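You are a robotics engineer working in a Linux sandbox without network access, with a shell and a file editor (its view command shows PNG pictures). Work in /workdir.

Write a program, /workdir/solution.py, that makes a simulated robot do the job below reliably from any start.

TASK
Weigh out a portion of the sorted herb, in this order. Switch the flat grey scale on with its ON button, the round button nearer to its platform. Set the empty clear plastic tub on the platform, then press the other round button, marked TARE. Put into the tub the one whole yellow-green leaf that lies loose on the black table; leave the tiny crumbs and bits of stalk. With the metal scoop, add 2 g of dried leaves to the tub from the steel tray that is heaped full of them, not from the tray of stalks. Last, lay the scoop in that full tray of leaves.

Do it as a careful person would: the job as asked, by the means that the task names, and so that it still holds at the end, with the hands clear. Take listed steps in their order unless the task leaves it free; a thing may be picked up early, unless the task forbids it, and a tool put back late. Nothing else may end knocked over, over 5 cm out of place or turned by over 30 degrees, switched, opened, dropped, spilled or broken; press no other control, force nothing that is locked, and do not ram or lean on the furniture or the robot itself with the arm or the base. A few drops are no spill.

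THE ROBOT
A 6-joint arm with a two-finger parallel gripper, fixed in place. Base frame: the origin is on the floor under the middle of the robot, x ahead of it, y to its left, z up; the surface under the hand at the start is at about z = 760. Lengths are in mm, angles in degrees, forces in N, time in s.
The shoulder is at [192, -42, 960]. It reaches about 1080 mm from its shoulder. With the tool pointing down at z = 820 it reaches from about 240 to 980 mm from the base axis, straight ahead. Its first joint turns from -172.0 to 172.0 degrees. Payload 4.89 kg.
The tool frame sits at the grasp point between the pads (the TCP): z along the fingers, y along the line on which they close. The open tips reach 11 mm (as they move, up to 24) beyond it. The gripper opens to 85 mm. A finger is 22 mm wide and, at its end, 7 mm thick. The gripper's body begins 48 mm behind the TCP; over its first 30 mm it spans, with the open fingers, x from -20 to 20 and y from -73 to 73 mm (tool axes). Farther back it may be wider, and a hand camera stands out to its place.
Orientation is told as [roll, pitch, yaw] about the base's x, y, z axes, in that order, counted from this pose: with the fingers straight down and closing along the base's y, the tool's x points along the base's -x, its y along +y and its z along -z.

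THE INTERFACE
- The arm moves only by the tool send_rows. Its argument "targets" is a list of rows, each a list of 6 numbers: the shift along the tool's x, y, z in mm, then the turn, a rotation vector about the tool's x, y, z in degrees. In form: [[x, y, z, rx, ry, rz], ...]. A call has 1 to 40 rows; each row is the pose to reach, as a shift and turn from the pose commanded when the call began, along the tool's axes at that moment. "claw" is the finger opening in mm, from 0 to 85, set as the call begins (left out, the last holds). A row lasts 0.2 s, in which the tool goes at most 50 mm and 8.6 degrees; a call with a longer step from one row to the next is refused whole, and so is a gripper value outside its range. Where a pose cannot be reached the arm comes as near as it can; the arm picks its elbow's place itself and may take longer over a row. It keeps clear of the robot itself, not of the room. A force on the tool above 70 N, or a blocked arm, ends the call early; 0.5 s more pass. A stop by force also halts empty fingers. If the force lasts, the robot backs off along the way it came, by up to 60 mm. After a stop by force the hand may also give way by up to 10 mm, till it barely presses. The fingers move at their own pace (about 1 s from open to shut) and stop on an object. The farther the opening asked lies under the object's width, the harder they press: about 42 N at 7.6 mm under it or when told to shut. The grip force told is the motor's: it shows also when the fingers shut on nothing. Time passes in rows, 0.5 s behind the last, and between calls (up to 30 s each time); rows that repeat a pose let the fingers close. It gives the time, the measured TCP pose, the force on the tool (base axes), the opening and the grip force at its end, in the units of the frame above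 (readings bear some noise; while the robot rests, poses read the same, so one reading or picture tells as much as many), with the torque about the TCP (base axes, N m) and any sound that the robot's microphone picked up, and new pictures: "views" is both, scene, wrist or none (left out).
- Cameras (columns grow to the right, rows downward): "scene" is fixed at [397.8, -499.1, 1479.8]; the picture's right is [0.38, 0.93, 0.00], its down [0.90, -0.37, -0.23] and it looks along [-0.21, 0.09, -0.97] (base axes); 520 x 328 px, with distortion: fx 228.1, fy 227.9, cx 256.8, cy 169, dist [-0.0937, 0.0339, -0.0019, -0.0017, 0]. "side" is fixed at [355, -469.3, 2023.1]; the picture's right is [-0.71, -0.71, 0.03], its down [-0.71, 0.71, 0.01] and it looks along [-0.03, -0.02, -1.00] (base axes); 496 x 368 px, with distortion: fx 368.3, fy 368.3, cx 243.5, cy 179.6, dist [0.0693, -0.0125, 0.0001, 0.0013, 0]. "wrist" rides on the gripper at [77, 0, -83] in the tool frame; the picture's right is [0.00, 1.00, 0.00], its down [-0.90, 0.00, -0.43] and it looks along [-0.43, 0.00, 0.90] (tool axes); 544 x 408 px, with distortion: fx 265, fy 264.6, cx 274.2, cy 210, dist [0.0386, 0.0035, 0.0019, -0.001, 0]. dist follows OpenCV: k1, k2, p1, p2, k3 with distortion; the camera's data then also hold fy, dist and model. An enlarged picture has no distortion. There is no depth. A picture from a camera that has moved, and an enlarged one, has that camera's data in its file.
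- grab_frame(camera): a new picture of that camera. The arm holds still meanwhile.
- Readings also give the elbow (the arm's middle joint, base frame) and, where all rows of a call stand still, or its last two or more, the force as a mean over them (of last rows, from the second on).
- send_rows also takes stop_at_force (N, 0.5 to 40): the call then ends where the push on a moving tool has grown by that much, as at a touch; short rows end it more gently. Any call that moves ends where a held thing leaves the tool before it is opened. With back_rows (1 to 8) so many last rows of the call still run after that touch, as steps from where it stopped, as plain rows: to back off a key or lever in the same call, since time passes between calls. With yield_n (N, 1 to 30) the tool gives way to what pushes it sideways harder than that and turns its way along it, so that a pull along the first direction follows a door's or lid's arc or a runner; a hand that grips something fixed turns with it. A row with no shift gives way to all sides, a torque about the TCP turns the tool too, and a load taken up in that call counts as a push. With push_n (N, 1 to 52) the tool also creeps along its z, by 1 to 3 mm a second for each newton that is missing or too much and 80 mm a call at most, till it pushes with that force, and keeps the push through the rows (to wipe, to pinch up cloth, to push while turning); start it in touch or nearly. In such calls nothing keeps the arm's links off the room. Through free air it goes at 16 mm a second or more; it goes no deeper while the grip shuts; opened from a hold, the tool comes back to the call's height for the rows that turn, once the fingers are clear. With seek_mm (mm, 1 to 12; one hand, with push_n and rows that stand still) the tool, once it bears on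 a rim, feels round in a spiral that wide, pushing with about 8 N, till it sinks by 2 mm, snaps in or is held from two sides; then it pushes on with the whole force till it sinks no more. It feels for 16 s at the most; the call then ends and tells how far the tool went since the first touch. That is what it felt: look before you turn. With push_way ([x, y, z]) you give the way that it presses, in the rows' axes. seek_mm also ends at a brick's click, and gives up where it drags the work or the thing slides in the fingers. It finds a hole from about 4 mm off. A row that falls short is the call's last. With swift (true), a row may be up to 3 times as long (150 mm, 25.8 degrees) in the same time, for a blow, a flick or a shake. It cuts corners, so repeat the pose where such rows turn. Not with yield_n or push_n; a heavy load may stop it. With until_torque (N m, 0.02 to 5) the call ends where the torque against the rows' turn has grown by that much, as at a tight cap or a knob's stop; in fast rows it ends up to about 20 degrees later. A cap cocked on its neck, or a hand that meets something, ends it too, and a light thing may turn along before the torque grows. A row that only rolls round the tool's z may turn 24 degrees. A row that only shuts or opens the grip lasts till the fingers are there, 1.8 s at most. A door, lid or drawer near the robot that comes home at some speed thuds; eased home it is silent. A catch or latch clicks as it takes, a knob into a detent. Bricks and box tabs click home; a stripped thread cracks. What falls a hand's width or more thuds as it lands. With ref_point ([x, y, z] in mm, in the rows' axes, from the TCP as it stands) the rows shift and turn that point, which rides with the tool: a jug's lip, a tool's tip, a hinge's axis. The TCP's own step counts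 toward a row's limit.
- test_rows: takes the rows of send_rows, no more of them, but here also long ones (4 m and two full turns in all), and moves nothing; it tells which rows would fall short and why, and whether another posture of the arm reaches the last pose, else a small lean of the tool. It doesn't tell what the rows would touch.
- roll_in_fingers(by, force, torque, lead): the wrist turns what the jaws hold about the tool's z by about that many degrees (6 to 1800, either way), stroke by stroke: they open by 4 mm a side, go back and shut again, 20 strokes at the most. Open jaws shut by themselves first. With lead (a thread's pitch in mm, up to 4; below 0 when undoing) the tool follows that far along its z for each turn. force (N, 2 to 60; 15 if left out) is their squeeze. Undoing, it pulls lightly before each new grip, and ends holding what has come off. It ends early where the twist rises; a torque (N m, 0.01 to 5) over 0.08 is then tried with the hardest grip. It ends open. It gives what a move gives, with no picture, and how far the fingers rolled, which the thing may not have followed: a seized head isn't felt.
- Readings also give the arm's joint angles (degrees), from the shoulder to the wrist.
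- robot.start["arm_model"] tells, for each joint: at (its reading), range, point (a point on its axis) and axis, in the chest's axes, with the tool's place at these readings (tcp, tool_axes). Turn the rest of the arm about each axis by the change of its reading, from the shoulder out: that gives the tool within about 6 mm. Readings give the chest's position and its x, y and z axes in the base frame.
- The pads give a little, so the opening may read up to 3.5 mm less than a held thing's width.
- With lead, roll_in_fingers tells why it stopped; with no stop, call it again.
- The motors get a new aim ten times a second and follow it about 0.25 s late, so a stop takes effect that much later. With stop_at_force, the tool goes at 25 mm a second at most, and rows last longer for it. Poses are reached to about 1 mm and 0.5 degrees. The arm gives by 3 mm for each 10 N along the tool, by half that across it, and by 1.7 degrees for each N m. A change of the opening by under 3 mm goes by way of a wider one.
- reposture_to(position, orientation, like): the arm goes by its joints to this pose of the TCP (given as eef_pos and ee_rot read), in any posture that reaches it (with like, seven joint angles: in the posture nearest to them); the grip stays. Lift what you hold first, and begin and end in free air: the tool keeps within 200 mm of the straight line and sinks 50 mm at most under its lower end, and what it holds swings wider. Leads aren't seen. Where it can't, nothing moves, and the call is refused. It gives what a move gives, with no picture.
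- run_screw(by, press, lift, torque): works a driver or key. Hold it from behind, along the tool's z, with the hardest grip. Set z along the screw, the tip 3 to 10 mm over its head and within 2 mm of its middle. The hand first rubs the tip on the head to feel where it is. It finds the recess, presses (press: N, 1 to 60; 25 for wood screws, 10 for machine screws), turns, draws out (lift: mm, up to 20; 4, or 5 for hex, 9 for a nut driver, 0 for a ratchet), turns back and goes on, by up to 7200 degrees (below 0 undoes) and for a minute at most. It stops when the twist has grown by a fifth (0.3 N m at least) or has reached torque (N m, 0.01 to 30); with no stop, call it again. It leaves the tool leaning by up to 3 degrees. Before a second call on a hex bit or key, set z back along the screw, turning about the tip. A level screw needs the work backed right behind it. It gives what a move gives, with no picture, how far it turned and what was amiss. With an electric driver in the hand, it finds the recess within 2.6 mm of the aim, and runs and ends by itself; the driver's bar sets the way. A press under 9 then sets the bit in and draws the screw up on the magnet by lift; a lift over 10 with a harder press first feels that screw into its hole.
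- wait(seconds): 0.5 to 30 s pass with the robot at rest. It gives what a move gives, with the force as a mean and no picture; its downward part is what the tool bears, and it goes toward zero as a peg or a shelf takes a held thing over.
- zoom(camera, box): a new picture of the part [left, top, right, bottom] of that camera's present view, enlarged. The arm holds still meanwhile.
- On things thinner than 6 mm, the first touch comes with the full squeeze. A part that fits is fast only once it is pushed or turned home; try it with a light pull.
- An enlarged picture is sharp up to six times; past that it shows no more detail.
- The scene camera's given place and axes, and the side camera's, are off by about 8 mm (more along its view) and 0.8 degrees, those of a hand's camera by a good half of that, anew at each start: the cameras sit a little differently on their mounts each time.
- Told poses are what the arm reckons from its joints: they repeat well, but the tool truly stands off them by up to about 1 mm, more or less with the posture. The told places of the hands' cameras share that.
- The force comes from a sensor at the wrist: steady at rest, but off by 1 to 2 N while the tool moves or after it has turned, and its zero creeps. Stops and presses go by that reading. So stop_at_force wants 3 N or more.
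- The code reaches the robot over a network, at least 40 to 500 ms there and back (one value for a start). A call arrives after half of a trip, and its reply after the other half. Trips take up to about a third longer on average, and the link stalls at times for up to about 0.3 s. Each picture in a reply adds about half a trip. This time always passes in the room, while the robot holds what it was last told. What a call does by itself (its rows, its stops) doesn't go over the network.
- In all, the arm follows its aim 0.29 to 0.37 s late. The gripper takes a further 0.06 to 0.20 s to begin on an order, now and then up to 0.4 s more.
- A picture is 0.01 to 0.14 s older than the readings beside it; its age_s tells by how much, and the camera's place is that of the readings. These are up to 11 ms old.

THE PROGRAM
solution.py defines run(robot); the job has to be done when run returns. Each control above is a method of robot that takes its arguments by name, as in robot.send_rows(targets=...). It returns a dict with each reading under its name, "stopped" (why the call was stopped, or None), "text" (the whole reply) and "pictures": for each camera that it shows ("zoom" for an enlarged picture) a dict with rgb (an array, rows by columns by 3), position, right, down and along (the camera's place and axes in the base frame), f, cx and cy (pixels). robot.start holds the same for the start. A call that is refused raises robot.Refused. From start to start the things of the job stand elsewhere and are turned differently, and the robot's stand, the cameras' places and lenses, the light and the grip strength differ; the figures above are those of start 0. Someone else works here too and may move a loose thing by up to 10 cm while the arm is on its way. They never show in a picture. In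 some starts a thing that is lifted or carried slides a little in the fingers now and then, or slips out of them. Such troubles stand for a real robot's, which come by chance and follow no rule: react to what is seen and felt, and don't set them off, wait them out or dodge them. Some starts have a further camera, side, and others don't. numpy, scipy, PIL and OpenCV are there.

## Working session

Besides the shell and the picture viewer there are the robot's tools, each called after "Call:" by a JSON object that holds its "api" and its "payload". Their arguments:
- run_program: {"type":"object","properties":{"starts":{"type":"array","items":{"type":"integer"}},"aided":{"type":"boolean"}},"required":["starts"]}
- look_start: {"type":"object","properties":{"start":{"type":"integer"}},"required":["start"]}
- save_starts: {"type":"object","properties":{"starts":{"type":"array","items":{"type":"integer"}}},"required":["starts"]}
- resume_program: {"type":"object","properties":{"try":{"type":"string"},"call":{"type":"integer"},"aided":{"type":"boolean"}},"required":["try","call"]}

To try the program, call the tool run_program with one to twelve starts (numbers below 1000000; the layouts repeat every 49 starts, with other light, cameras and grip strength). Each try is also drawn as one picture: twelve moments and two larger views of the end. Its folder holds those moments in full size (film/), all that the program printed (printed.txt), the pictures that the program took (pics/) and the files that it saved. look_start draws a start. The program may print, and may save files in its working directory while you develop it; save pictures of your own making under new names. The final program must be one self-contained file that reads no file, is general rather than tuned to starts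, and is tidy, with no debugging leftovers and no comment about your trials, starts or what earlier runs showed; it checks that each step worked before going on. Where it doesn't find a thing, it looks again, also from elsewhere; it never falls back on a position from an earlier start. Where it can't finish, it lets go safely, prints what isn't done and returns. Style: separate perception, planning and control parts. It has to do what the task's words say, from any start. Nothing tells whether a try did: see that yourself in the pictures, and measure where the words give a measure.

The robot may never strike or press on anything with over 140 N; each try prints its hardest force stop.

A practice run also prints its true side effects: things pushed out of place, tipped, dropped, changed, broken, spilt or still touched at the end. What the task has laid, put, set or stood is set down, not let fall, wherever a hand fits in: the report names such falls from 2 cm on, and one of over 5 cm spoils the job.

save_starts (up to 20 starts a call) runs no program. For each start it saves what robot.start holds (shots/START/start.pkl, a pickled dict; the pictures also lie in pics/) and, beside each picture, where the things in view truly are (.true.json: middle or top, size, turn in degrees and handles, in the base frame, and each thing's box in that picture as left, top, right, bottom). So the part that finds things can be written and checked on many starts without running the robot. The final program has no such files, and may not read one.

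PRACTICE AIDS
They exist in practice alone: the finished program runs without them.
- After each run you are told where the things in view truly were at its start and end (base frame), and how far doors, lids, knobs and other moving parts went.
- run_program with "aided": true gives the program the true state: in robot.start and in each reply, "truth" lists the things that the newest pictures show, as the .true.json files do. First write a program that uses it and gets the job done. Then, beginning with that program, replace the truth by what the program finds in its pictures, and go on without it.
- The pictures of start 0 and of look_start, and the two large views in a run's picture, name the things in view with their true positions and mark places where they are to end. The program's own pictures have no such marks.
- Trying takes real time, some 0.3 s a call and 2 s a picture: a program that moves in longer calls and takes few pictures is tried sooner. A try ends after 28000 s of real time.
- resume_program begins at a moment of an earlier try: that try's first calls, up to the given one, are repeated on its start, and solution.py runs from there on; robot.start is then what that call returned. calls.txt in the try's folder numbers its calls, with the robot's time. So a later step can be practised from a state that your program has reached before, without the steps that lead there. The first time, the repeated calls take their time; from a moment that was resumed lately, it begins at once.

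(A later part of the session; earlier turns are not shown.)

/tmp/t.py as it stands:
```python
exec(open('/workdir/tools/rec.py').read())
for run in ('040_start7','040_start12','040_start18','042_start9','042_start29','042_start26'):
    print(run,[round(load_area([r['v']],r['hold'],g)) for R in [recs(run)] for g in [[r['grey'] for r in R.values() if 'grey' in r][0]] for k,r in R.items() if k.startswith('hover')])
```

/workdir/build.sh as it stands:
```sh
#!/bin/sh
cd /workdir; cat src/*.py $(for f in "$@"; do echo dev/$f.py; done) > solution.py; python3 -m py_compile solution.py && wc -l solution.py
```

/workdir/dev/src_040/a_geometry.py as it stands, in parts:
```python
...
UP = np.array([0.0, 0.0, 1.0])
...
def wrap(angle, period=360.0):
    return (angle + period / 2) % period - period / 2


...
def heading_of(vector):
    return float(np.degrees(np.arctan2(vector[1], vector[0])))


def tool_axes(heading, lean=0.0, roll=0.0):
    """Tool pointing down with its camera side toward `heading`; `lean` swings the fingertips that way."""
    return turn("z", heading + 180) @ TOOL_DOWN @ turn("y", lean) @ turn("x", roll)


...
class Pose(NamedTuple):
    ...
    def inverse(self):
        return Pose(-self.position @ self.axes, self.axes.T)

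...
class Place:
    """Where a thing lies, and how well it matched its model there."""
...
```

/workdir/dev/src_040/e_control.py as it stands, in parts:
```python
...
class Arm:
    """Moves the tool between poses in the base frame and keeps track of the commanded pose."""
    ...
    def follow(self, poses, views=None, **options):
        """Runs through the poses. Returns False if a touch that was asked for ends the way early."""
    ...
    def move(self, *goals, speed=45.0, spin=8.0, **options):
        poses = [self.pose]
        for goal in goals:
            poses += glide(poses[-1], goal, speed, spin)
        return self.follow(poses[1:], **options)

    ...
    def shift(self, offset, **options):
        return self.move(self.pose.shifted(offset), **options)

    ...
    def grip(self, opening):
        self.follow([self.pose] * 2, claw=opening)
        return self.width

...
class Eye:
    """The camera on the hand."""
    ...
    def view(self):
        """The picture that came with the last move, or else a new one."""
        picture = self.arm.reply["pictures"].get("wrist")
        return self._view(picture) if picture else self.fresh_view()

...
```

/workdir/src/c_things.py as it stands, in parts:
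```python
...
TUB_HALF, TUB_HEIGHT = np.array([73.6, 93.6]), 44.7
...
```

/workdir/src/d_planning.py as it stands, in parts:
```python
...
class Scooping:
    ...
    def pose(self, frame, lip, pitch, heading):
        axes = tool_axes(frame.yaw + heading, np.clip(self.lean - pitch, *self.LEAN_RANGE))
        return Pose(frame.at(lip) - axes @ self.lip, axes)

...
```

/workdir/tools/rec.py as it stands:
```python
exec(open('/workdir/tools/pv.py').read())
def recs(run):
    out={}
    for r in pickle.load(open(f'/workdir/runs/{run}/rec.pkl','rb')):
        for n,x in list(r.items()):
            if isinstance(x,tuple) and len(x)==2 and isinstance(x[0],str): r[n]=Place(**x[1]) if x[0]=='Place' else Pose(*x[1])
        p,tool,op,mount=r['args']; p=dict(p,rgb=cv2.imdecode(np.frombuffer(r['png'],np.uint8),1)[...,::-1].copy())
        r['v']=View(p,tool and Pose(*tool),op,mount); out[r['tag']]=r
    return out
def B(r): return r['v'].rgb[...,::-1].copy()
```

Call:
{"api": "resume_program", "payload": {"try": "042_start0", "call": 97, "aided": true}}

```text
start 0: the program ran to its end; ended at 171 s after 10 calls; force stops 0; side effects: whole leaf is still touched; picture: runs/044_start0/film.png
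truly, at the start (base frame, mm): scale power button middle [190.0, -564.0, 777.0], slid to -0.0 (shut 0.0, open 2.0); weighing tub middle [-13.0, -790.0, 782.0], turned -51.0 degrees; scale platform top [269.0, -623.0, 781.0], turned -135.0 degrees; scale tare button middle [175.0, -549.0, 777.0], slid to -0.0 (shut 0.0, open 2.0); stemmed leaf middle [353.0, -508.0, 763.0], turned -1.0 degrees; tea scoop middle [479.0, -139.0, 777.0], turned -102.0 degrees; herb tray middle [661.0, -599.0, 782.0], turned -135.0 degrees; herb tray top [661.0, -599.0, 763.0], turned -135.0 degrees; kitchen scale middle [247.0, -601.0, 770.0], turned -135.0 degrees
truly, at the end (base frame, mm): scale power button middle [190.0, -564.0, 777.0], slid to -0.0 (shut 0.0, open 2.0); weighing tub middle [287.0, -641.0, 803.0], turned -45.0 degrees; scale platform top [269.0, -623.0, 781.0], turned -135.0 degrees; scale tare button middle [175.0, -549.0, 777.0], slid to -0.0 (shut 0.0, open 2.0); stemmed leaf middle [232.0, -581.0, 844.0], turned 6.0 degrees; tea scoop middle [479.0, -139.0, 777.0], turned -102.0 degrees; herb tray middle [661.0, -599.0, 782.0], turned -135.0 degrees; herb tray top [661.0, -599.0, 763.0], turned -135.0 degrees; kitchen scale middle [247.0, -601.0, 770.0], turned -135.0 degrees; stalk end middle [389.0, -604.0, 761.0], turned 15.0 degrees; stalk tray middle [517.0, -779.0, 782.0], turned -135.0 degrees; small screw lid middle [85.0, -919.0, 767.0], turned -135.0 degrees
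truly, parts that move: scale power button slides from 0 (shut) to 2 (open) mm: -0 at the start, -0 to -0 on the way, -0 at the end; scale tare button slides from 0 (shut) to 2 (open) mm: -0 at the start, -0 to -0 on the way, -0 at the end; syrup pump slides from 0 (shut) to 13 (open) mm: -0 at the start, -0 to -0 on the way, -0 at the end
up w36 h109 (array([-2., -7., 19.]), 90.0, 13)
above w46 h103 (array([ -2., -11.,  18.]), 85.0, 19)
down w46 h72 (array([ -2., -11.,  18.]), 54.0, 18)
inward w46 h72 (array([ -3., -11.,  19.]), 53.0, 17)
up w46 h103 (array([ -3., -11.,  19.]), 84.0, 17)
```

```bash
cd /workdir && cat > dev/x1.py <<'E'
def run(robot):
    a=Arm(robot); e=Eye(a); low=a.pose; n=[0]; tub=Place(269.5,-623.5,781,-46)
    def show(tag):
        a.follow([a.pose],views='wrist'); v=e.view(); t=[x for x in a.reply['truth'] if 'stemmed' in x['name']]; u=[x for x in a.reply['truth'] if 'tub' in x['name']]
        print(tag,'w%.0f'%a.width,'h%.0f'%(a.pose.position[2]-760),t and (a.pose.inverse.at(t[0]['centre']).round(),t[0]['centre'][2]-760,t[0].get('tilt')),u and (u[0]['centre'],u[0].get('tilt')))
        cv2.imwrite(f'x{n[0]}.png',v.rgb[...,::-1]); n[0]+=1
    a.shift(UP*60,speed=15)
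    h=heading_of(a.pose.axes[:,0]); k=round(wrap(h-tub.yaw)/90); axes=tool_axes(tub.yaw+90*k); d=(89.2,69.3)[k%2]
    def at(off,depth): return Pose(tub.at([0,0,TUB_HEIGHT+22-depth])+axes[:,1]*(d+off),axes)
    a.move(at(-8,-15),speed=20,claw=55); a.move(at(-8,24),speed=6); show('down')
    a.grip(0); show('shut')
    a.grip(40); show('open')
    a.move(at(-8,-15),speed=15); show('up')
E
./build.sh x1
```

```text
1891 solution.py
```

Call:
{"api": "resume_program", "payload": {"try": "042_start0", "call": 97, "aided": true}}

```text
start 0: the program ran to its end; ended at 177 s after 10 calls; force stops 0; side effects: whole leaf is still touched; picture: runs/045_start0/film.png
truly, at the start (base frame, mm): scale power button middle [190.0, -564.0, 777.0], slid to -0.0 (shut 0.0, open 2.0); weighing tub middle [-13.0, -790.0, 782.0], turned -51.0 degrees; scale platform top [269.0, -623.0, 781.0], turned -135.0 degrees; scale tare button middle [175.0, -549.0, 777.0], slid to -0.0 (shut 0.0, open 2.0); stemmed leaf middle [353.0, -508.0, 763.0], turned -1.0 degrees; tea scoop middle [479.0, -139.0, 777.0], turned -102.0 degrees; herb tray middle [661.0, -599.0, 782.0], turned -135.0 degrees; herb tray top [661.0, -599.0, 763.0], turned -135.0 degrees; kitchen scale middle [247.0, -601.0, 770.0], turned -135.0 degrees
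truly, at the end (base frame, mm): scale power button middle [190.0, -564.0, 777.0], slid to -0.0 (shut 0.0, open 2.0); weighing tub middle [266.0, -622.0, 803.0], turned -47.0 degrees; scale platform top [269.0, -623.0, 781.0], turned -135.0 degrees; scale tare button middle [175.0, -549.0, 777.0], slid to -0.0 (shut 0.0, open 2.0); stemmed leaf middle [235.0, -585.0, 840.0], turned 12.0 degrees; tea scoop middle [479.0, -139.0, 777.0], turned -102.0 degrees; herb tray middle [661.0, -599.0, 782.0], turned -135.0 degrees; herb tray top [661.0, -599.0, 763.0], turned -135.0 degrees; kitchen scale middle [247.0, -601.0, 770.0], turned -135.0 degrees; stalk end middle [389.0, -604.0, 761.0], turned 15.0 degrees; stalk tray middle [517.0, -779.0, 782.0], turned -135.0 degrees; small screw lid middle [85.0, -919.0, 767.0], turned -135.0 degrees
truly, parts that move: scale power button slides from 0 (shut) to 2 (open) mm: -0 at the start, -0 to -0 on the way, -0 at the end; scale tare button slides from 0 (shut) to 2 (open) mm: -0 at the start, -0 to -0 on the way, -0 at the end; syrup pump slides from 0 (shut) to 13 (open) mm: -0 at the start, -0 to -0 on the way, -0 at the end
down w56 h64 (array([ -2., -17.,  16.]), 48.0, 18) ([269.0, -624.0, 803.0], 0)
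shut w34 h64 (array([-1., -6., 17.]), 47.0, 17) ([265.0, -621.0, 804.0], 2)
open w40 h67 (array([-1., -9., 19.]), 48.0, 17) ([266.0, -622.0, 803.0], 0)
up w40 h99 (array([-1., -9., 19.]), 80.0, 18) ([266.0, -622.0, 803.0], 0)
```

```bash
cd /workdir && cat build.sh && wc -l src/*.py dev/*.py && cat src/f_job.py
```

```text
#!/bin/sh
cd /workdir; cat src/*.py $(for f in "$@"; do echo dev/$f.py; done) > solution.py; python3 -m py_compile solution.py && wc -l solution.py
   113 src/a_geometry.py
   274 src/b_vision.py
   293 src/c_things.py
   435 src/d_planning.py
   159 src/e_control.py
   589 src/f_job.py
    15 src/g_run.py
    62 dev/aid.py
    55 dev/aid2.py
     2 dev/c1.py
     1 dev/c2.py
    18 dev/e1.py
    24 dev/e10.py
    33 dev/e11.py
    52 dev/e12.py
    36 dev/e13.py
    59 dev/e14.py
    90 dev/e15.py
     9 dev/e16.py
    47 dev/e2.py
    18 dev/e3.py
    23 dev/e4.py
    17 dev/e5.py
    16 dev/e6.py
     5 dev/e7.py
    26 dev/e8.py
    25 dev/e9.py
    16 dev/inj.py
    51 dev/lib0.py
   163 dev/old_control.py
     6 dev/r1.py
    41 dev/r2.py
    45 dev/r3.py
     3 dev/s7.py
    13 dev/x1.py
    13 dev/x2.py
    20 dev/x3.py
     9 dev/x4.py
    30 dev/x5.py
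    35 dev/x6.py
    29 dev/x7.py
    22 dev/x8.py
    16 dev/x9.py
  3008 total


# ======================================================================================================
# The job
# ======================================================================================================

TRIES = 8
MOST_LOADS = 16
MOST_SECONDS = 2400
BENCH = ([-90, -250, 0], [-90, 90, 0], [-90, 380, 0], [-90, -450, 0], [60, 200, 0])
DIG_SPOTS = ([-55, 45], [-5, 45], [-95, 45], [-30, 30], [-75, 30], [20, 35])


class Bench:
    """What is known of the things on the table, and the looks that keep it up to date."""

    def __init__(self, eye):
        self.eye = eye
        self.scale = self.tub = self.leaf = self.scoop = self.grey = None
        self.trays = []
        self.scoop_astray = False

    @property
    def tray(self):
        return self.trays[0]

    def blocks(self):
        tub = [tub_block(self.tub)] if self.tub else []
        return [scale_block(self.scale)] + [tray_block(tray) for tray in self.trays] + tub

    def taken(self, point):
        return any(block.beside(point) < 0 for block in self.blocks())

    def survey(self, start):
        self.eye.arm.rise_to(TABLE_Z + 360)
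        if not any(self.study_scale(guess) for guess in self.scale_guesses(start)):
            raise StepFailed("the scale was not found")
        self.seek_trays()

    def scale_guesses(self, start):
        """Places at which the scale may be: from the fixed cameras, then from looking round with the hand."""
        views = [View(picture) for name, picture in start["pictures"].items() if name != "wrist"]
        ahead = heading_of(self.eye.arm.pose.position)
        guesses = [find_scale(view, view.on_table(), 750) for view in views + [self.eye.view()]]
        yield from best_first(guess for guess in guesses if guess)
        for swerve in (0, -30, 30, -60, 55):
            view = self.eye.look_at(toward(ahead + swerve) * 520 + UP * TABLE_Z, ahead + swerve + 180, 480)
            guess = view and find_scale(view, view.on_table(), 500)
            if guess:
                yield guess

    def study_scale(self, scale):
        """Looks at the scale from three sides, which also shows how the hand's camera sits on its mount."""
        views = []
        for heading, distance in ((180, 450), (270, 320), (180, 320), (90, 320), (90, 230)):
            view = self.eye.look_at(scale.at([-31, 0, 0]), scale.yaw + heading, distance)
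            found = view and find_scale(view, scale, 130)
            if found:
                views, scale = views + [view] if found.distance(scale) < 30 else [view], found
            elif not views:
                return False
        mount, scale = calibrate(views, scale)
        if len(views) < 3 or scale.score < 0.5:
            return False
        self.eye.mount, self.scale, self.grey = mount, scale, platform_colour(views, scale)
        return True

    def seek_trays(self):
        for spot, heading in (([170, 200, 0], 180), ([170, 300, 0], 150), ([170, 0, 0], 180), ([0, 0, 0], 180)):
            view = self.eye.look_at(self.scale.at(spot), self.scale.yaw + heading, 470)
            trays = find_trays(view, self.grey) if view else []
            if trays and trays[0].score > 0.7:
                self.trays = [tray.turned_like(self.scale) for tray in trays]
                return
        raise StepFailed("the tray of leaves was not found")

    def sweep(self):
        for heading in (180, 130, 230):
            for spot in BENCH:
                view = self.eye.look_at(self.scale.at(spot), self.scale.yaw + heading, 480, claw=85)
                if view:
                    yield view

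    def seek(self, name, find, last):
        """Finds a thing from close above: where it was last seen, else anywhere on the bench."""
        def confirmed(place):
            for heading in (180, 130):
                view = self.eye.look_at(np.r_[place.origin[:2], TABLE_Z], self.scale.yaw + heading, 320, claw=85)
                found = view and find(view, place, 170)
                if found:
                    return found
            return None

        place = last and confirmed(last)
        if place:
            return place
        for view in self.sweep():
            place = find(view, view.on_table(), 350)
            place = place and confirmed(place)
            if place:
                return place
        raise StepFailed(f"the {name} was not found")

    def find_leaf(self, view, near, reach):
        leaf = find_leaf(view, near, reach, self.grey)
        return None if leaf is None or self.taken(leaf.origin) else leaf

    def find_scoop(self, view, near, reach):
        return find_scoop(view, near, reach, self.taken)

    def study_scoop(self, near):
        """Looks from three sides for what is most like the scoop near a place, however it lies there."""
        for half, reach in ((190, 170), (125, 70)):
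            spot, views = np.r_[near.at([20, 0, 0])[:2], TABLE_Z + 30], []
            for heading, side in ((180, 180), (120, 60), (120, 300)):
                view = self.eye.look_at(spot + toward(self.scale.yaw + side) * 45, self.scale.yaw + heading, 330,
                                        claw=85)
                if view:
                    views.append(self.eye.enlarged(view, spot, half).dim_plants(self.grey))
            near = find_fallen_scoop(views, near, reach) if views else None
            if near is None:
                return None
        return near

    def seek_scoop(self, last):
        """Finds the scoop; one that has fallen or been tipped over need not lie flat on the table."""
        if not self.scoop_astray:
            with suppress(StepFailed):
                self.scoop = self.seek("scoop", self.find_scoop, last)
                return self.scoop
        spots = ([0, 0, 0], [100, 200, 0], [220, 290, 0], [-80, 280, 0], [0, -190, 0], [230, 40, 0], [-200, 80, 0])
        places = sorted((Place(*self.scale.at(spot)) for spot in spots), key=(last or self.scale).distance)
        likely = []
        for near in [last] * bool(last) + places:
            likely += filter(None, [self.study_scoop(near)])
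            if accepted(likely, 0.48):
                break
        scoop = accepted(likely, 0.42)
        if scoop is None:
            raise StepFailed("the scoop was not found")
        self.scoop, self.scoop_astray = scoop, not lies_flat(scoop) or self.taken(scoop.origin)
        return scoop

    def follow_scoop(self, view, near, reach):
        seen = None if self.scoop_astray else self.find_scoop(view, near, reach)
        return seen or accepted([refine([view.dim_plants(self.grey)], scoop_outline(near), near, (5, 3, 2, 1.5))], 0.4)

    def check_scale(self, view):
        if not display_in_place(view, self.scale):
            self.scale = self.seek("scale", find_scale, self.scale)
            raise Mishap("the scale was not where it had been")

    def tub_is_on_platform(self):
        offset = self.scale.local(self.tub.origin)
        return (np.abs(offset[:2]).max() < 10 and abs(offset[2] - PLATFORM_HEIGHT) < 6
                and abs(wrap(self.tub.yaw - self.scale.yaw, 180)) < 7)

    def herb_in_tub(self):
        view = self.eye.look_at(self.tub.origin, self.scale.yaw + 90, 280, claw=85)
        if view is None:
            raise StepFailed("the tub is out of reach")
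        return herb_in_tub(self.eye.enlarged(view, self.tub.origin, 110), self.tub, self.grey)

    def reading_in(self, view):
        return read_display(self.eye.enlarged(view, self.scale.at(DISPLAY_MIDDLE), 62), self.scale)

    def reading(self, view=None):
        """What the display shows, in the given view if that can be, else from right above it."""
        for heading in (None, 90, 140, 200):
            if heading:
                view = self.eye.look_at(self.scale.at(DISPLAY_MIDDLE), self.scale.yaw + heading, 300)
                if view and not display_in_place(view, self.scale):
                    self.scale = find_scale(view, self.scale, 130) or self.scale
            shown = self.reading_in(view) if view else None
            if shown is not None:
                return shown
        raise StepFailed("the display could not be read")


class Job:
    """The steps of the job. Each ends only when it has been seen to hold."""

    def __init__(self, robot):
        self.start = robot.start
        self.arm = Arm(robot)
        self.eye = Eye(self.arm)
        self.bench = Bench(self.eye)
        self.portion = Portion()
        self.hold = self.leaf_in_tub = None
        self.seat = 0.0
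        self.vain_grips = []
        self.digs = 0

    @property
    def steps(self):
        return (("finding the scale and the trays", self.survey),
                ("switching the scale on", self.switch_on),
                ("setting the tub on the platform", self.place_tub),
                ("taring", self.tare),
                ("putting the whole leaf into the tub", self.add_leaf),
                ("adding 2 g of dried leaves", self.add_herb),
                ("laying the scoop in the tray", self.lay_scoop),
                ("checking the portion at the end", self.check_portion))

    # ---- handling --------------------------------------------------------------------------------------

    def rounds(self, count):
        """Counts off tries, as long as the job has not run far over its time."""
        for number in range(count):
            if self.arm.reply["time_s"] > MOST_SECONDS:
                raise StepFailed("the job has taken too long")
            yield number

    def attempt(self, action, tries=TRIES):
        """Repeats an action until it reports that it has been done."""
        reason = "it did not hold"
        for _ in self.rounds(tries):
            try:
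                if action():
                    return
            except Mishap as mishap:
                reason = str(mishap)
                self.let_go()
        raise StepFailed(reason)

    def let_go(self):
        """Sets down what the hand may hold and takes the hand up and clear."""
        with suppress(Mishap):
            if self.arm.holding and self.hold and points_ahead(self.hold):
                self.arm.follow(self.scooping.park(self.arm.pose, self.bench.scale))
        with suppress(Mishap):
            if self.arm.holding:
                self.arm.touch(UP * (TABLE_Z - self.arm.pose.position[2]), 3, speed=4)
        self.release(max(self.arm.width + 14, 30))
        self.arm.rise_to(TABLE_Z + 150, speed=20)

    def take_hold(self, jaws, name):
        if not jaws.least < self.arm.grip(jaws.asked) < jaws.most:
            self.vain_grips.append(self.arm.pose)
            raise Mishap(f"the fingers did not get a good hold of the {name}")
        self.arm.holding = True

    def release(self, opening):
        if self.hold:
            self.bench.scoop = Place.of(self.arm.pose @ self.hold)
            self.bench.scoop_astray |= not self.arm.holding
        self.arm.holding, self.hold = False, None
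        self.arm.grip(min(opening, 85))

    def close_in(self, name, find, place, plan, seek):
        """Brings the open fingers round a thing, watching it all the way. Returns the grasp and its place."""
        unseen = 0
        for _ in self.rounds(TRIES):
            self.arm.rise_to(TABLE_Z + 120, speed=25)
            grasps = sorted(plan(place), key=lambda grasp: sum(map(grasp.is_like, self.vain_grips)) // 2)
            grasp = next((grasp for grasp in grasps if self.arm.travel(*grasp.path, claw=grasp.jaws.wide)), None)
            if grasp is None:
                raise StepFailed(f"there is no way to grip the {name}")
            for distance, leeway, swerve in ((110, 8, 8), (45, 4, 8), (0, 4, 20)):
                guard = {} if distance > 100 else dict(speed=10, stop_at_force=5)
                arrived = (self.arm.move(grasp.backed(distance), views="wrist", **guard)
                           or np.linalg.norm(self.arm.pose.position - grasp.pose.position) < grasp.spare)
                seen = find(self.eye.view(), place, 130)
                if not arrived:
                    self.vain_grips.append(grasp.pose)
                    break
                if seen and seen.distance(place) < leeway and abs(wrap(seen.yaw - place.yaw)) < swerve:
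                    grasp, place = grasp.following(place, seen), seen
                elif seen or unseen < 2:
                    break
            else:
                return grasp, place
            self.arm.move(grasp.backed(110), speed=20)
            seen = seek(seen or place)
            unseen, place = (unseen + 1 if seen.distance(place) < 4 else 0), seen
        raise Mishap(f"the fingers did not get round the {name}")

    def approach(self, name, find, place, plan):
        return self.close_in(name, find, place, plan, lambda last: self.bench.seek(name, find, last))

    def press(self, button):
        """Presses a button of the scale with shut fingers; returns the view from above it afterwards."""
        def over(height):
            return Pose(self.bench.scale.at(button) + UP * (24 + height), tool_axes(self.bench.scale.yaw + 90))

        self.arm.rise_to(TABLE_Z + 120)
        if not self.arm.travel(over(100), claw=0, views="wrist"):
            raise StepFailed("the button is out of reach")
        self.bench.check_scale(self.eye.view())
        self.arm.move(over(12), speed=25, views="wrist")
        self.bench.check_scale(self.eye.view())
        self.arm.touch(-UP * 19, 6)
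        self.arm.move(over(100), speed=25, views="wrist")
        return self.eye.view()

    # ---- the scale, the tub and the leaf ---------------------------------------------------------------

    def survey(self):
        self.bench.survey(self.start)

    def switch_on(self):
        def once():
            if self.bench.reading() != BLANK:
                return True
            view = self.press(ON_BUTTON)
            self.arm.pause(1.0)
            return self.bench.reading(view) != BLANK

        self.attempt(once)

    def place_tub(self):
        bench = self.bench

        def once():
            bench.tub = bench.seek("tub", find_tub, bench.tub)
            if bench.tub_is_on_platform():
                bench.tub = bench.tub.turned_like(bench.scale)
                return True
            grasp, bench.tub = self.approach("tub", find_tub, bench.tub, lambda tub: tub_grasps(tub, bench.scale))
            self.take_hold(grasp.jaws, "tub")
            self.arm.move(grasp.onward[0], speed=15)
            self.arm.move(*grasp.onward[1:-1], speed=25, spin=6)
            bench.tub = Place(bench.scale.x, bench.scale.y, yaw=bench.scale.yaw)
            self.arm.touch(-UP * 28, 3)
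            self.release(30)
            self.arm.shift(-self.arm.pose.axes[:, 2] * 70, speed=15)
            return False

        self.attempt(once)

    def tare(self):
        def once():
            view = self.press(TARE_BUTTON)
            for _ in range(3):
                self.arm.pause(1.0)
                if self.bench.reading(view) == 0:
                    return True
                view = self.eye.view()
            return False

        if self.bench.reading() in (BLANK, 0):
            raise StepFailed("the scale does not show the tub's weight")
        self.attempt(once)

    def add_leaf(self):
        bench, failed = self.bench, []

        def plan(leaf):
            return leaf_grasps(leaf, bench.tub, bench.blocks() + scoop_blocks(bench.scoop), failed)

        def once():
            if failed:
                self.place_tub()
                covered = bench.herb_in_tub()
                if len(covered) > 300:
                    self.leaf_in_tub = bench.tub.local(covered.mean(axis=0))
                    return True
            bench.leaf = bench.seek("leaf", bench.find_leaf, bench.leaf)
            grasp, bench.leaf = self.approach("leaf", bench.find_leaf, bench.leaf, plan)
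            failed.append(grasp.pose)
            self.arm.touch(-UP * 12, 4)
            self.arm.shift(UP * (2 if grasp.jaws == ALONG_LEAF else 3))
            swung_round = grasp.jaws == ALONG_LEAF and self.arm.grip(ALONG_LEAF.asked) < ALONG_LEAF.least
            self.take_hold(ACROSS_LEAF._replace(most=46) if swung_round else grasp.jaws, "leaf")
            self.arm.move(*grasp.onward[:2], speed=15)
            self.arm.move(*grasp.onward[2:], speed=20)
            self.arm.touch(-UP * 10, 3)
            self.release(self.arm.width + 10)
            self.arm.shift(grasp.back * 70, speed=20)
            return False

        bench.scoop = bench.seek("scoop", bench.find_scoop, bench.scoop)
        self.attempt(once, 2 * TRIES)

    # ---- the scoop -------------------------------------------------------------------------------------

    @property
    def scooping(self):
        return Scooping(self.hold)

    def take_scoop(self):
        """Takes the scoop in the working grip and leaves it over the free spot."""
        bench = self.bench

        def plan(scoop):
            return scoop_grasps(scoop, bench.scale, bench.blocks())

        def once():
            grasp, scoop = self.close_in("scoop", bench.follow_scoop, bench.seek_scoop(bench.scoop), plan,
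                                         bench.seek_scoop)
            self.hold = self.arm.pose.inverse @ scoop.pose
            self.take_hold(grasp.jaws, "scoop")
            self.arm.move(grasp.onward[0], speed=12)
            if tray_block(bench.tray).beside(scoop.at(SCOOP_LIP)) < -20:
                self.shake(12)
            self.arm.move(*grasp.onward[1:], speed=25, spin=7, views="wrist")
            if strayed(self.hold) < 2:
                self.watch_scoop()
                if self.seat < FIT_TO_DIG:
                    return True
            if grasp.jaws == ON_HANDLE and is_upturned(scoop):
                self.turn_scoop_over()
            self.let_go()
            return False

        if self.hold is None:
            self.attempt(once)

    def turn_scoop_over(self):
        upright, rolled, low = rolling_over(self.bench.scale)
        self.arm.move(upright, rolled, low, speed=20, spin=6)
        self.release(40)
        self.arm.shift(toward(self.bench.scale.yaw) * 40, speed=8)
        self.arm.move(rolled.shifted(toward(self.bench.scale.yaw) * 40), upright.shifted(UP * 30), speed=20)

    def watch_scoop(self):
        """Follows how the scoop sits in the fingers, and how far that is from the working grip."""
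        if self.arm.width < ON_BOWL.least - 10:
            self.arm.lose_hold()
        seen = scoop_in_hand(self.eye.view(), WORKING_GRIP.inverse)
        self.hold, self.seat = (seen, strayed(seen)) if seen else (self.hold, np.inf)

    def view_past_scoop(self):
        view = self.eye.view()
        view.hide((view.tool @ self.hold).at(SCOOP_POINTS))
        return view

    def measure_load(self):
        """The area of the leaves on the scoop, from two places over the tray."""
        views = []
        for side in (-1, 1):
            self.arm.follow(self.scooping.over_tray(self.arm.pose, self.bench.tray, side), views="wrist")
            views.append(self.eye.view())
        self.watch_scoop()
        return load_area(views, self.hold, self.bench.grey)

    def shake(self, size):
        self.arm.follow(shaking(self.arm.pose, size), swift=True)

    def reach_tray(self):
        """Takes the scoop over the tray of leaves. Returns the area of the leaves that cling to it."""
        self.take_scoop()
        clinging = self.measure_load()
        if has_moved(self.view_past_scoop(), TRAY, self.bench.tray):
            self.let_go()
            self.bench.seek_trays()
            raise Mishap("the tray was not where it had been")
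        return clinging

    def empty_scoop(self):
        """Tips the scoop out over the heap. Returns the area of the leaves that still cling to it."""
        self.arm.follow(self.scooping.empty(self.arm.pose, self.bench.tray))
        self.shake(12)
        self.arm.follow(self.scooping.come_up(self.arm.pose, self.bench.tray))
        return self.measure_load()

    def load_scoop(self, most, tries):
        """Digs up leaves that cover at most `most`, besides those that cling to the scoop already.

        Returns the area of all that is on the scoop then, or None if no dig gave a fitting load.
        """
        clinging, aim = self.reach_tray(), min(most, 1500)
        if clinging > most:
            clinging = self.empty_scoop()
        for _ in range(tries):
            if self.seat > FIT_TO_DIG:
                self.let_go()
                clinging = self.reach_tray()
            spot = DIG_SPOTS[self.digs % len(DIG_SPOTS)]
            self.digs += 1
            self.arm.follow(DIGGING.dig(self.arm.pose, self.bench.tray, spot, dig_height(aim)))
            self.shake(15)
            load = self.measure_load()
            if load - clinging < min(most / 3, 400):
                aim += 300
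            elif load - clinging > most:
                clinging, aim = self.empty_scoop(), 0.7 * min(aim, most)
            elif self.seat > FIT_TO_POUR:
                clinging = self.empty_scoop()
            else:
                return load
        return None

    def hover(self, speed):
        """Holds the scoop over the tub and sees that the tub is in its place."""
        self.arm.follow(self.scooping.hover(self.arm.pose, self.bench.scale, speed), views="wrist")
        self.watch_scoop()
        if refine([self.view_past_scoop()], TUB, self.bench.tub, (4, 3, 2, 1.5), x=3, y=3, yaw=2).score < 0.42:
            raise Mishap("the tub was not where it had been")

    def pouring_way(self):
        """The first heading at which the arm can tip the scoop and shake it, and the way there."""
        for heading in Scooping.POUR_HEADINGS:
            way = self.scooping.tip_out(self.arm.pose, self.bench.scale, heading)
            if self.arm.can_follow(way[::-3][::-1] + shaking(way[-1], 16)[:2]):
                return heading, way
        raise StepFailed("the arm cannot tip the scoop over the tub")

    def pour(self, load):
        """Carries the load to the tub and tips it in. Returns what the display then shows, if it can be read."""
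        self.hover(35)
        heading, way = self.pouring_way()
        self.portion.add(load)
        self.arm.follow(way)
        self.shake(10)
        self.arm.follow(self.scooping.tip_back(self.arm.pose, self.bench.scale, heading))
        self.hover(25)
        view = self.eye.view()
        self.portion.add(-min(load, load_area([view], self.hold, self.bench.grey)))
        return self.bench.reading_in(view)

    def weigh(self):
        """Reads the display with a free hand, once the tub stands alone on the platform."""
        bench = self.bench
        if bench.scoop_astray:
            scoop = bench.seek_scoop(bench.scoop)
            if scale_block(bench.scale).beside(scoop.at(SCOOP_POINTS)).min() < 20:
                self.take_scoop()
        self.let_go()
        self.place_tub()
        shown = bench.reading()
        if shown == BLANK:
            raise StepFailed("the scale has gone off")
        return shown

    def take_back(self):
        """Pinches a few dried leaves out of the tub, away from the whole leaf, and returns them to the tray."""
        bench = self.bench
        spot = thickest_spot(bench.herb_in_tub(), bench.tub.at(self.leaf_in_tub))
        pinch = pinch_in_tub(bench.tub, spot)
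        above = pinch.shifted(UP * 55)
        over_tray = Pose(bench.tray.at([-70, 0, 115]), pinch.axes)
        if not self.arm.travel(above, pinch, above, over_tray, claw=32):
            raise StepFailed("the leaves in the tub are out of reach")
        self.arm.move(pinch, speed=15, stop_at_force=3)
        self.arm.touch(-UP * 16, 3)
        self.arm.shift(UP * 4)
        self.arm.grip(0)
        self.arm.move(above, speed=15)
        self.arm.move(over_tray, over_tray.shifted(-UP * 50), speed=25)
        self.release(30)
        self.arm.rise_to(TABLE_Z + 150, speed=20)

    def add_herb(self):
        """Adds loads till the display shows the portion, then a little more if it may only just show it."""
        portion = self.portion

        def once():
            shown = 0 if self.digs == 0 and not self.bench.scoop_astray else None
            for _ in self.rounds(MOST_LOADS):
                if shown is None or shown == BLANK or shown > portion.GRAMS:
                    shown = self.weigh()
                portion.note(shown)
                if shown > portion.GRAMS:
                    self.take_back()
                    continue
                if shown == portion.GRAMS and not portion.has_room:
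                    return True
                load = self.load_scoop(portion.largest_load, TRIES // 2 if shown else TRIES)
                if load is None and shown == portion.GRAMS:
                    return True
                if load is None:
                    raise Mishap("the scoop took up no fitting load")
                shown = self.pour(load)
            return False

        self.attempt(once, 2 * TRIES)

    def lay_scoop(self):
        bench = self.bench

        def once():
            self.reach_tray()
            if self.seat > FIT_TO_POUR:
                raise Mishap("the scoop has slid in the fingers")
            self.arm.follow(self.scooping.lay(self.arm.pose, bench.tray))
            self.arm.touch(-UP * 32, 4, speed=4)
            self.release(self.arm.width + 14)
            bench.scoop_astray = True
            self.arm.shift(UP * 110, speed=15)
            return tray_block(bench.tray).beside(bench.seek_scoop(bench.scoop).at(SCOOP_POINTS)).max() < 0

        self.attempt(once)

    def check_portion(self):
        self.bench.tub = self.bench.seek("tub", find_tub, self.bench.tub)
        shown = self.bench.reading()
        if not self.bench.tub_is_on_platform() or shown != Portion.GRAMS:
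            raise StepFailed(f"the display shows {shown} g" if shown != Portion.GRAMS else "the tub has shifted")
```

```bash
cd /workdir && cat dev/r3.py dev/aid2.py; cat /tmp/w/t.py
```

```text
_run=run; JOB=[]; SUM=[]
_ji=Job.__init__
def _j(s,r): _ji(s,r); JOB.append(s)
Job.__init__=_j
_la=load_area
def load_area(vs,h,g):
    a=_la(vs,h,g); n=len(REC)
    if len(vs)==1: SUM.append(f'-{a:.0f}'); return a
    for i,v in enumerate(vs): keep(f'load{n}_{i}',v,hold=h,grey=g,load=a,tray=JOB[0].bench.tray)
    SUM.append(round(a)); return a
_ri=Bench.reading_in
def _r(s,v):
    g=_ri(s,v)
    if JOB[0].hold:
        keep(f'hover{len(REC)}',v,hold=JOB[0].hold,tub=s.tub,scale=s.scale,shown=g); SUM.append(f'={g}')
    return g
Bench.reading_in=_r
_ff=find_fallen_scoop
def find_fallen_scoop(vs,near,reach):
    p=_ff(vs,near,reach); n=len(REC)
    for i,v in enumerate(vs): keep(f'fallen{n}_{i}',v,near=near,found=p,grey=JOB[0].bench.grey)
    return p
_ws=Job.watch_scoop
def _w(s):
    _ws(s); r=s.seat; e=Rotation.from_matrix(s.hold.axes).as_euler('xyz',degrees=True); g=s.hold.inverse.position
    t=[x for x in (s.arm.reply.get('truth') or []) if 'scoop' in x.get('name','')]; o=''
    if t:
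        inv=(pose_of(s.arm.reply)@WORKING_GRIP.inverse).inverse; c=inv.at(t[0]['centre']); h=inv.at(t[0]['handles'][0]) if t[0].get('handles') else c*0
        o=f"true centre {c.round(0)} handle {h.round(0)} slope {np.degrees(np.arctan2(c[2]-h[2],c[0]-h[0])):.0f} tilt {t[0].get('tilt')}"
    log(f'SEAT {r:.2f} roll {wrap(e[0]-180):.0f} lean {-e[1]:.0f} yaw {e[2]:.0f} x {g[0]:.0f} z {g[2]:.0f} |',o)
    if r>1: SUM.append(f'~{r:.1f}')
Job.watch_scoop=_w
_tk=Job.take_hold
def _t(s,j,n):
    if n=='scoop': SUM.append('G')
    return _tk(s,j,n)
Job.take_hold=_t
def run(robot):
    try: _run(Spy(robot))
    except Exception:
        import traceback; log(traceback.format_exc()); print('CRASH',traceback.format_exc()[-300:]); return
    b=JOB[0].bench
    try: SUM.append(f'area {len(b.herb_in_tub())-638:.0f}')
    except Exception: pass
    print(*SUM)


import pickle, time
LOG=open('log.txt','w')
def log(*a):
    LOG.write(' '.join(str(np.round(x,2).tolist()) if isinstance(x,(np.ndarray,float)) else str(x) for x in a)+'\n'); LOG.flush()
def _short(x):
    if isinstance(x,Place): return f'P({x.x:.0f},{x.y:.0f},{x.z-760:.0f} y{x.yaw:.0f} p{x.pitch:.0f} r{x.roll:.0f} s{x.score:.2f})'
    if isinstance(x,Pose): return f'Pose{x.position.round(1).tolist()}{Rotation.from_matrix(x.axes).as_euler("xyz",degrees=True).round(1).tolist()}'
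    if isinstance(x,(list,tuple)): return '['+','.join(_short(y) for y in x[:4])+']'
    if isinstance(x,Grasp): return f'Grasp({_short(x.pose)} c{x.cost:.0f})'
    if isinstance(x,np.ndarray): return str(x.round(1).tolist())[:80]
    if isinstance(x,float): return f'{x:.2f}'
    return str(x)[:60] if not isinstance(x,View) else 'view'
class Spy:
    now=0; n=0; npic=0
    def __init__(s,robot): s.r=robot; s.start=robot.start; s.Refused=robot.Refused
    def __getattr__(s,k):
        def f(**kw):
            Spy.n+=1
            try: r=getattr(s.r,k)(**kw)
            except s.Refused as e: log('   refused',k,str(e)[:150]); raise
            Spy.now=r.get('time_s',Spy.now); Spy.npic+=bool(r.get('pictures'))
            if k=='send_rows' and 'out of reach' in r['text']: log('   REACH',r['text'][max(0,r['text'].index('out of reach')-60):][:200].replace('\n',' '),r['joint angles'])
            if k=='test_rows' and 'would fall' in r['text']: log('     no:',r['text'][r['text'].index('would fall'):][:110].replace('\n',' '))
            if r.get('stopped'): log('   stop:',r['stopped'][:90],r['eef_pos'],r['wrist_force'])
            if 'heard' in r.get('text',''): log('   ',[l for l in r['text'].splitlines() if l.startswith('heard')])
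            return r
        return f
def _traced(name,f,enter=False):
    def g(*a,**k):
        if enter: log(f'{Spy.now:.0f}s #{Spy.n} > {name}',*[x for x in a if isinstance(x,str)])
        try: r=f(*a,**k)
        except Exception as e: log(f'{Spy.now:.0f}s #{Spy.n} {name} raised',repr(e)); raise
        if not enter or r is not None: log(f'{Spy.now:.0f}s #{Spy.n} p{Spy.npic}   {name} =',_short(r))
        return r
    return g
for _n in ('calibrate','find_tub','find_fallen_scoop','find_leaf','find_trays','read_display','scoop_in_hand','has_moved','load_area'):
    globals()[_n]=_traced(_n,globals()[_n])
for _c,_ns in ((Job,'survey switch_on place_tub tare add_leaf add_herb lay_scoop check_portion let_go close_in press load_scoop pour weigh take_back turn_scoop_over'),(Bench,'seek seek_trays study_scoop check_scale follow_scoop')):
    for _n in _ns.split():
        if hasattr(_c,_n): setattr(_c,_n,_traced(_n,getattr(_c,_n),_n not in ('check_scale','follow_scoop')))
Arm.grip=_traced('grip',Arm.grip)
_mi=Mishap.__init__
def _m(s,*a): _mi(s,*a); log('MISHAP',*a)
Mishap.__init__=_m
REC=[]
_vinit=View.__init__
def _vi(s,picture,tool=None,opening=85.0,mount=np.zeros(6)):
    _vinit(s,picture,tool,opening,mount); s.args=({k:v for k,v in picture.items() if k!='rgb'},tool and tuple(tool),opening,mount)
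View.__init__=_vi
def keep(tag,v,**k):
    k={n:(('Place',vars(x)) if isinstance(x,Place) else ('Pose',tuple(x)) if isinstance(x,Pose) else x) for n,x in k.items()}
    REC.append(dict(tag=tag,png=cv2.imencode('.png',v.rgb[...,::-1])[1].tobytes(),args=v.args,**k))
    pickle.dump(REC,open('rec.pkl','wb'))
import pickle,runpy,types,time,sys
G=runpy.run_path('/workdir/solution.py'); G=G['run'].__globals__ if G['run'].__globals__.get('np') else G
exec(open('/workdir/solution.py').read())
R=pickle.load(open('/workdir/runs/040_start7/rec.pkl','rb'))
r=[x for x in R if x['tag'].startswith('hover')][0]
p,tool,op,mount=r['args']; p=dict(p,rgb=cv2.imdecode(np.frombuffer(r['png'],np.uint8),1)[...,::-1].copy())
tool=Pose(*tool)
st=dict(eef_pos=tool.position,ee_rot=Rotation.from_matrix(tool.axes@TOOL_DOWN.T).as_euler('xyz',degrees=True),width=op,pictures={'wrist':p},time_s=0,truth=[dict(name='tea scoop',centre=[1,2,3],handles=[[1,2,3]],tilt=3)])
j=Job(types.SimpleNamespace(start=st)); j.eye.mount=mount; j.hold=WORKING_GRIP.inverse
t=time.time(); print(j.watch_scoop(),time.time()-t)
print(_short(Grasp(tool,ON_BOWL,UP,[])), Grasp(tool,ON_BOWL,UP,[]).is_like(tool))
v=j.view_past_scoop(); print(len(herb_in_tub([v,v],Place(**r['tub'][1]),np.array([150,150,150.]))))
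```

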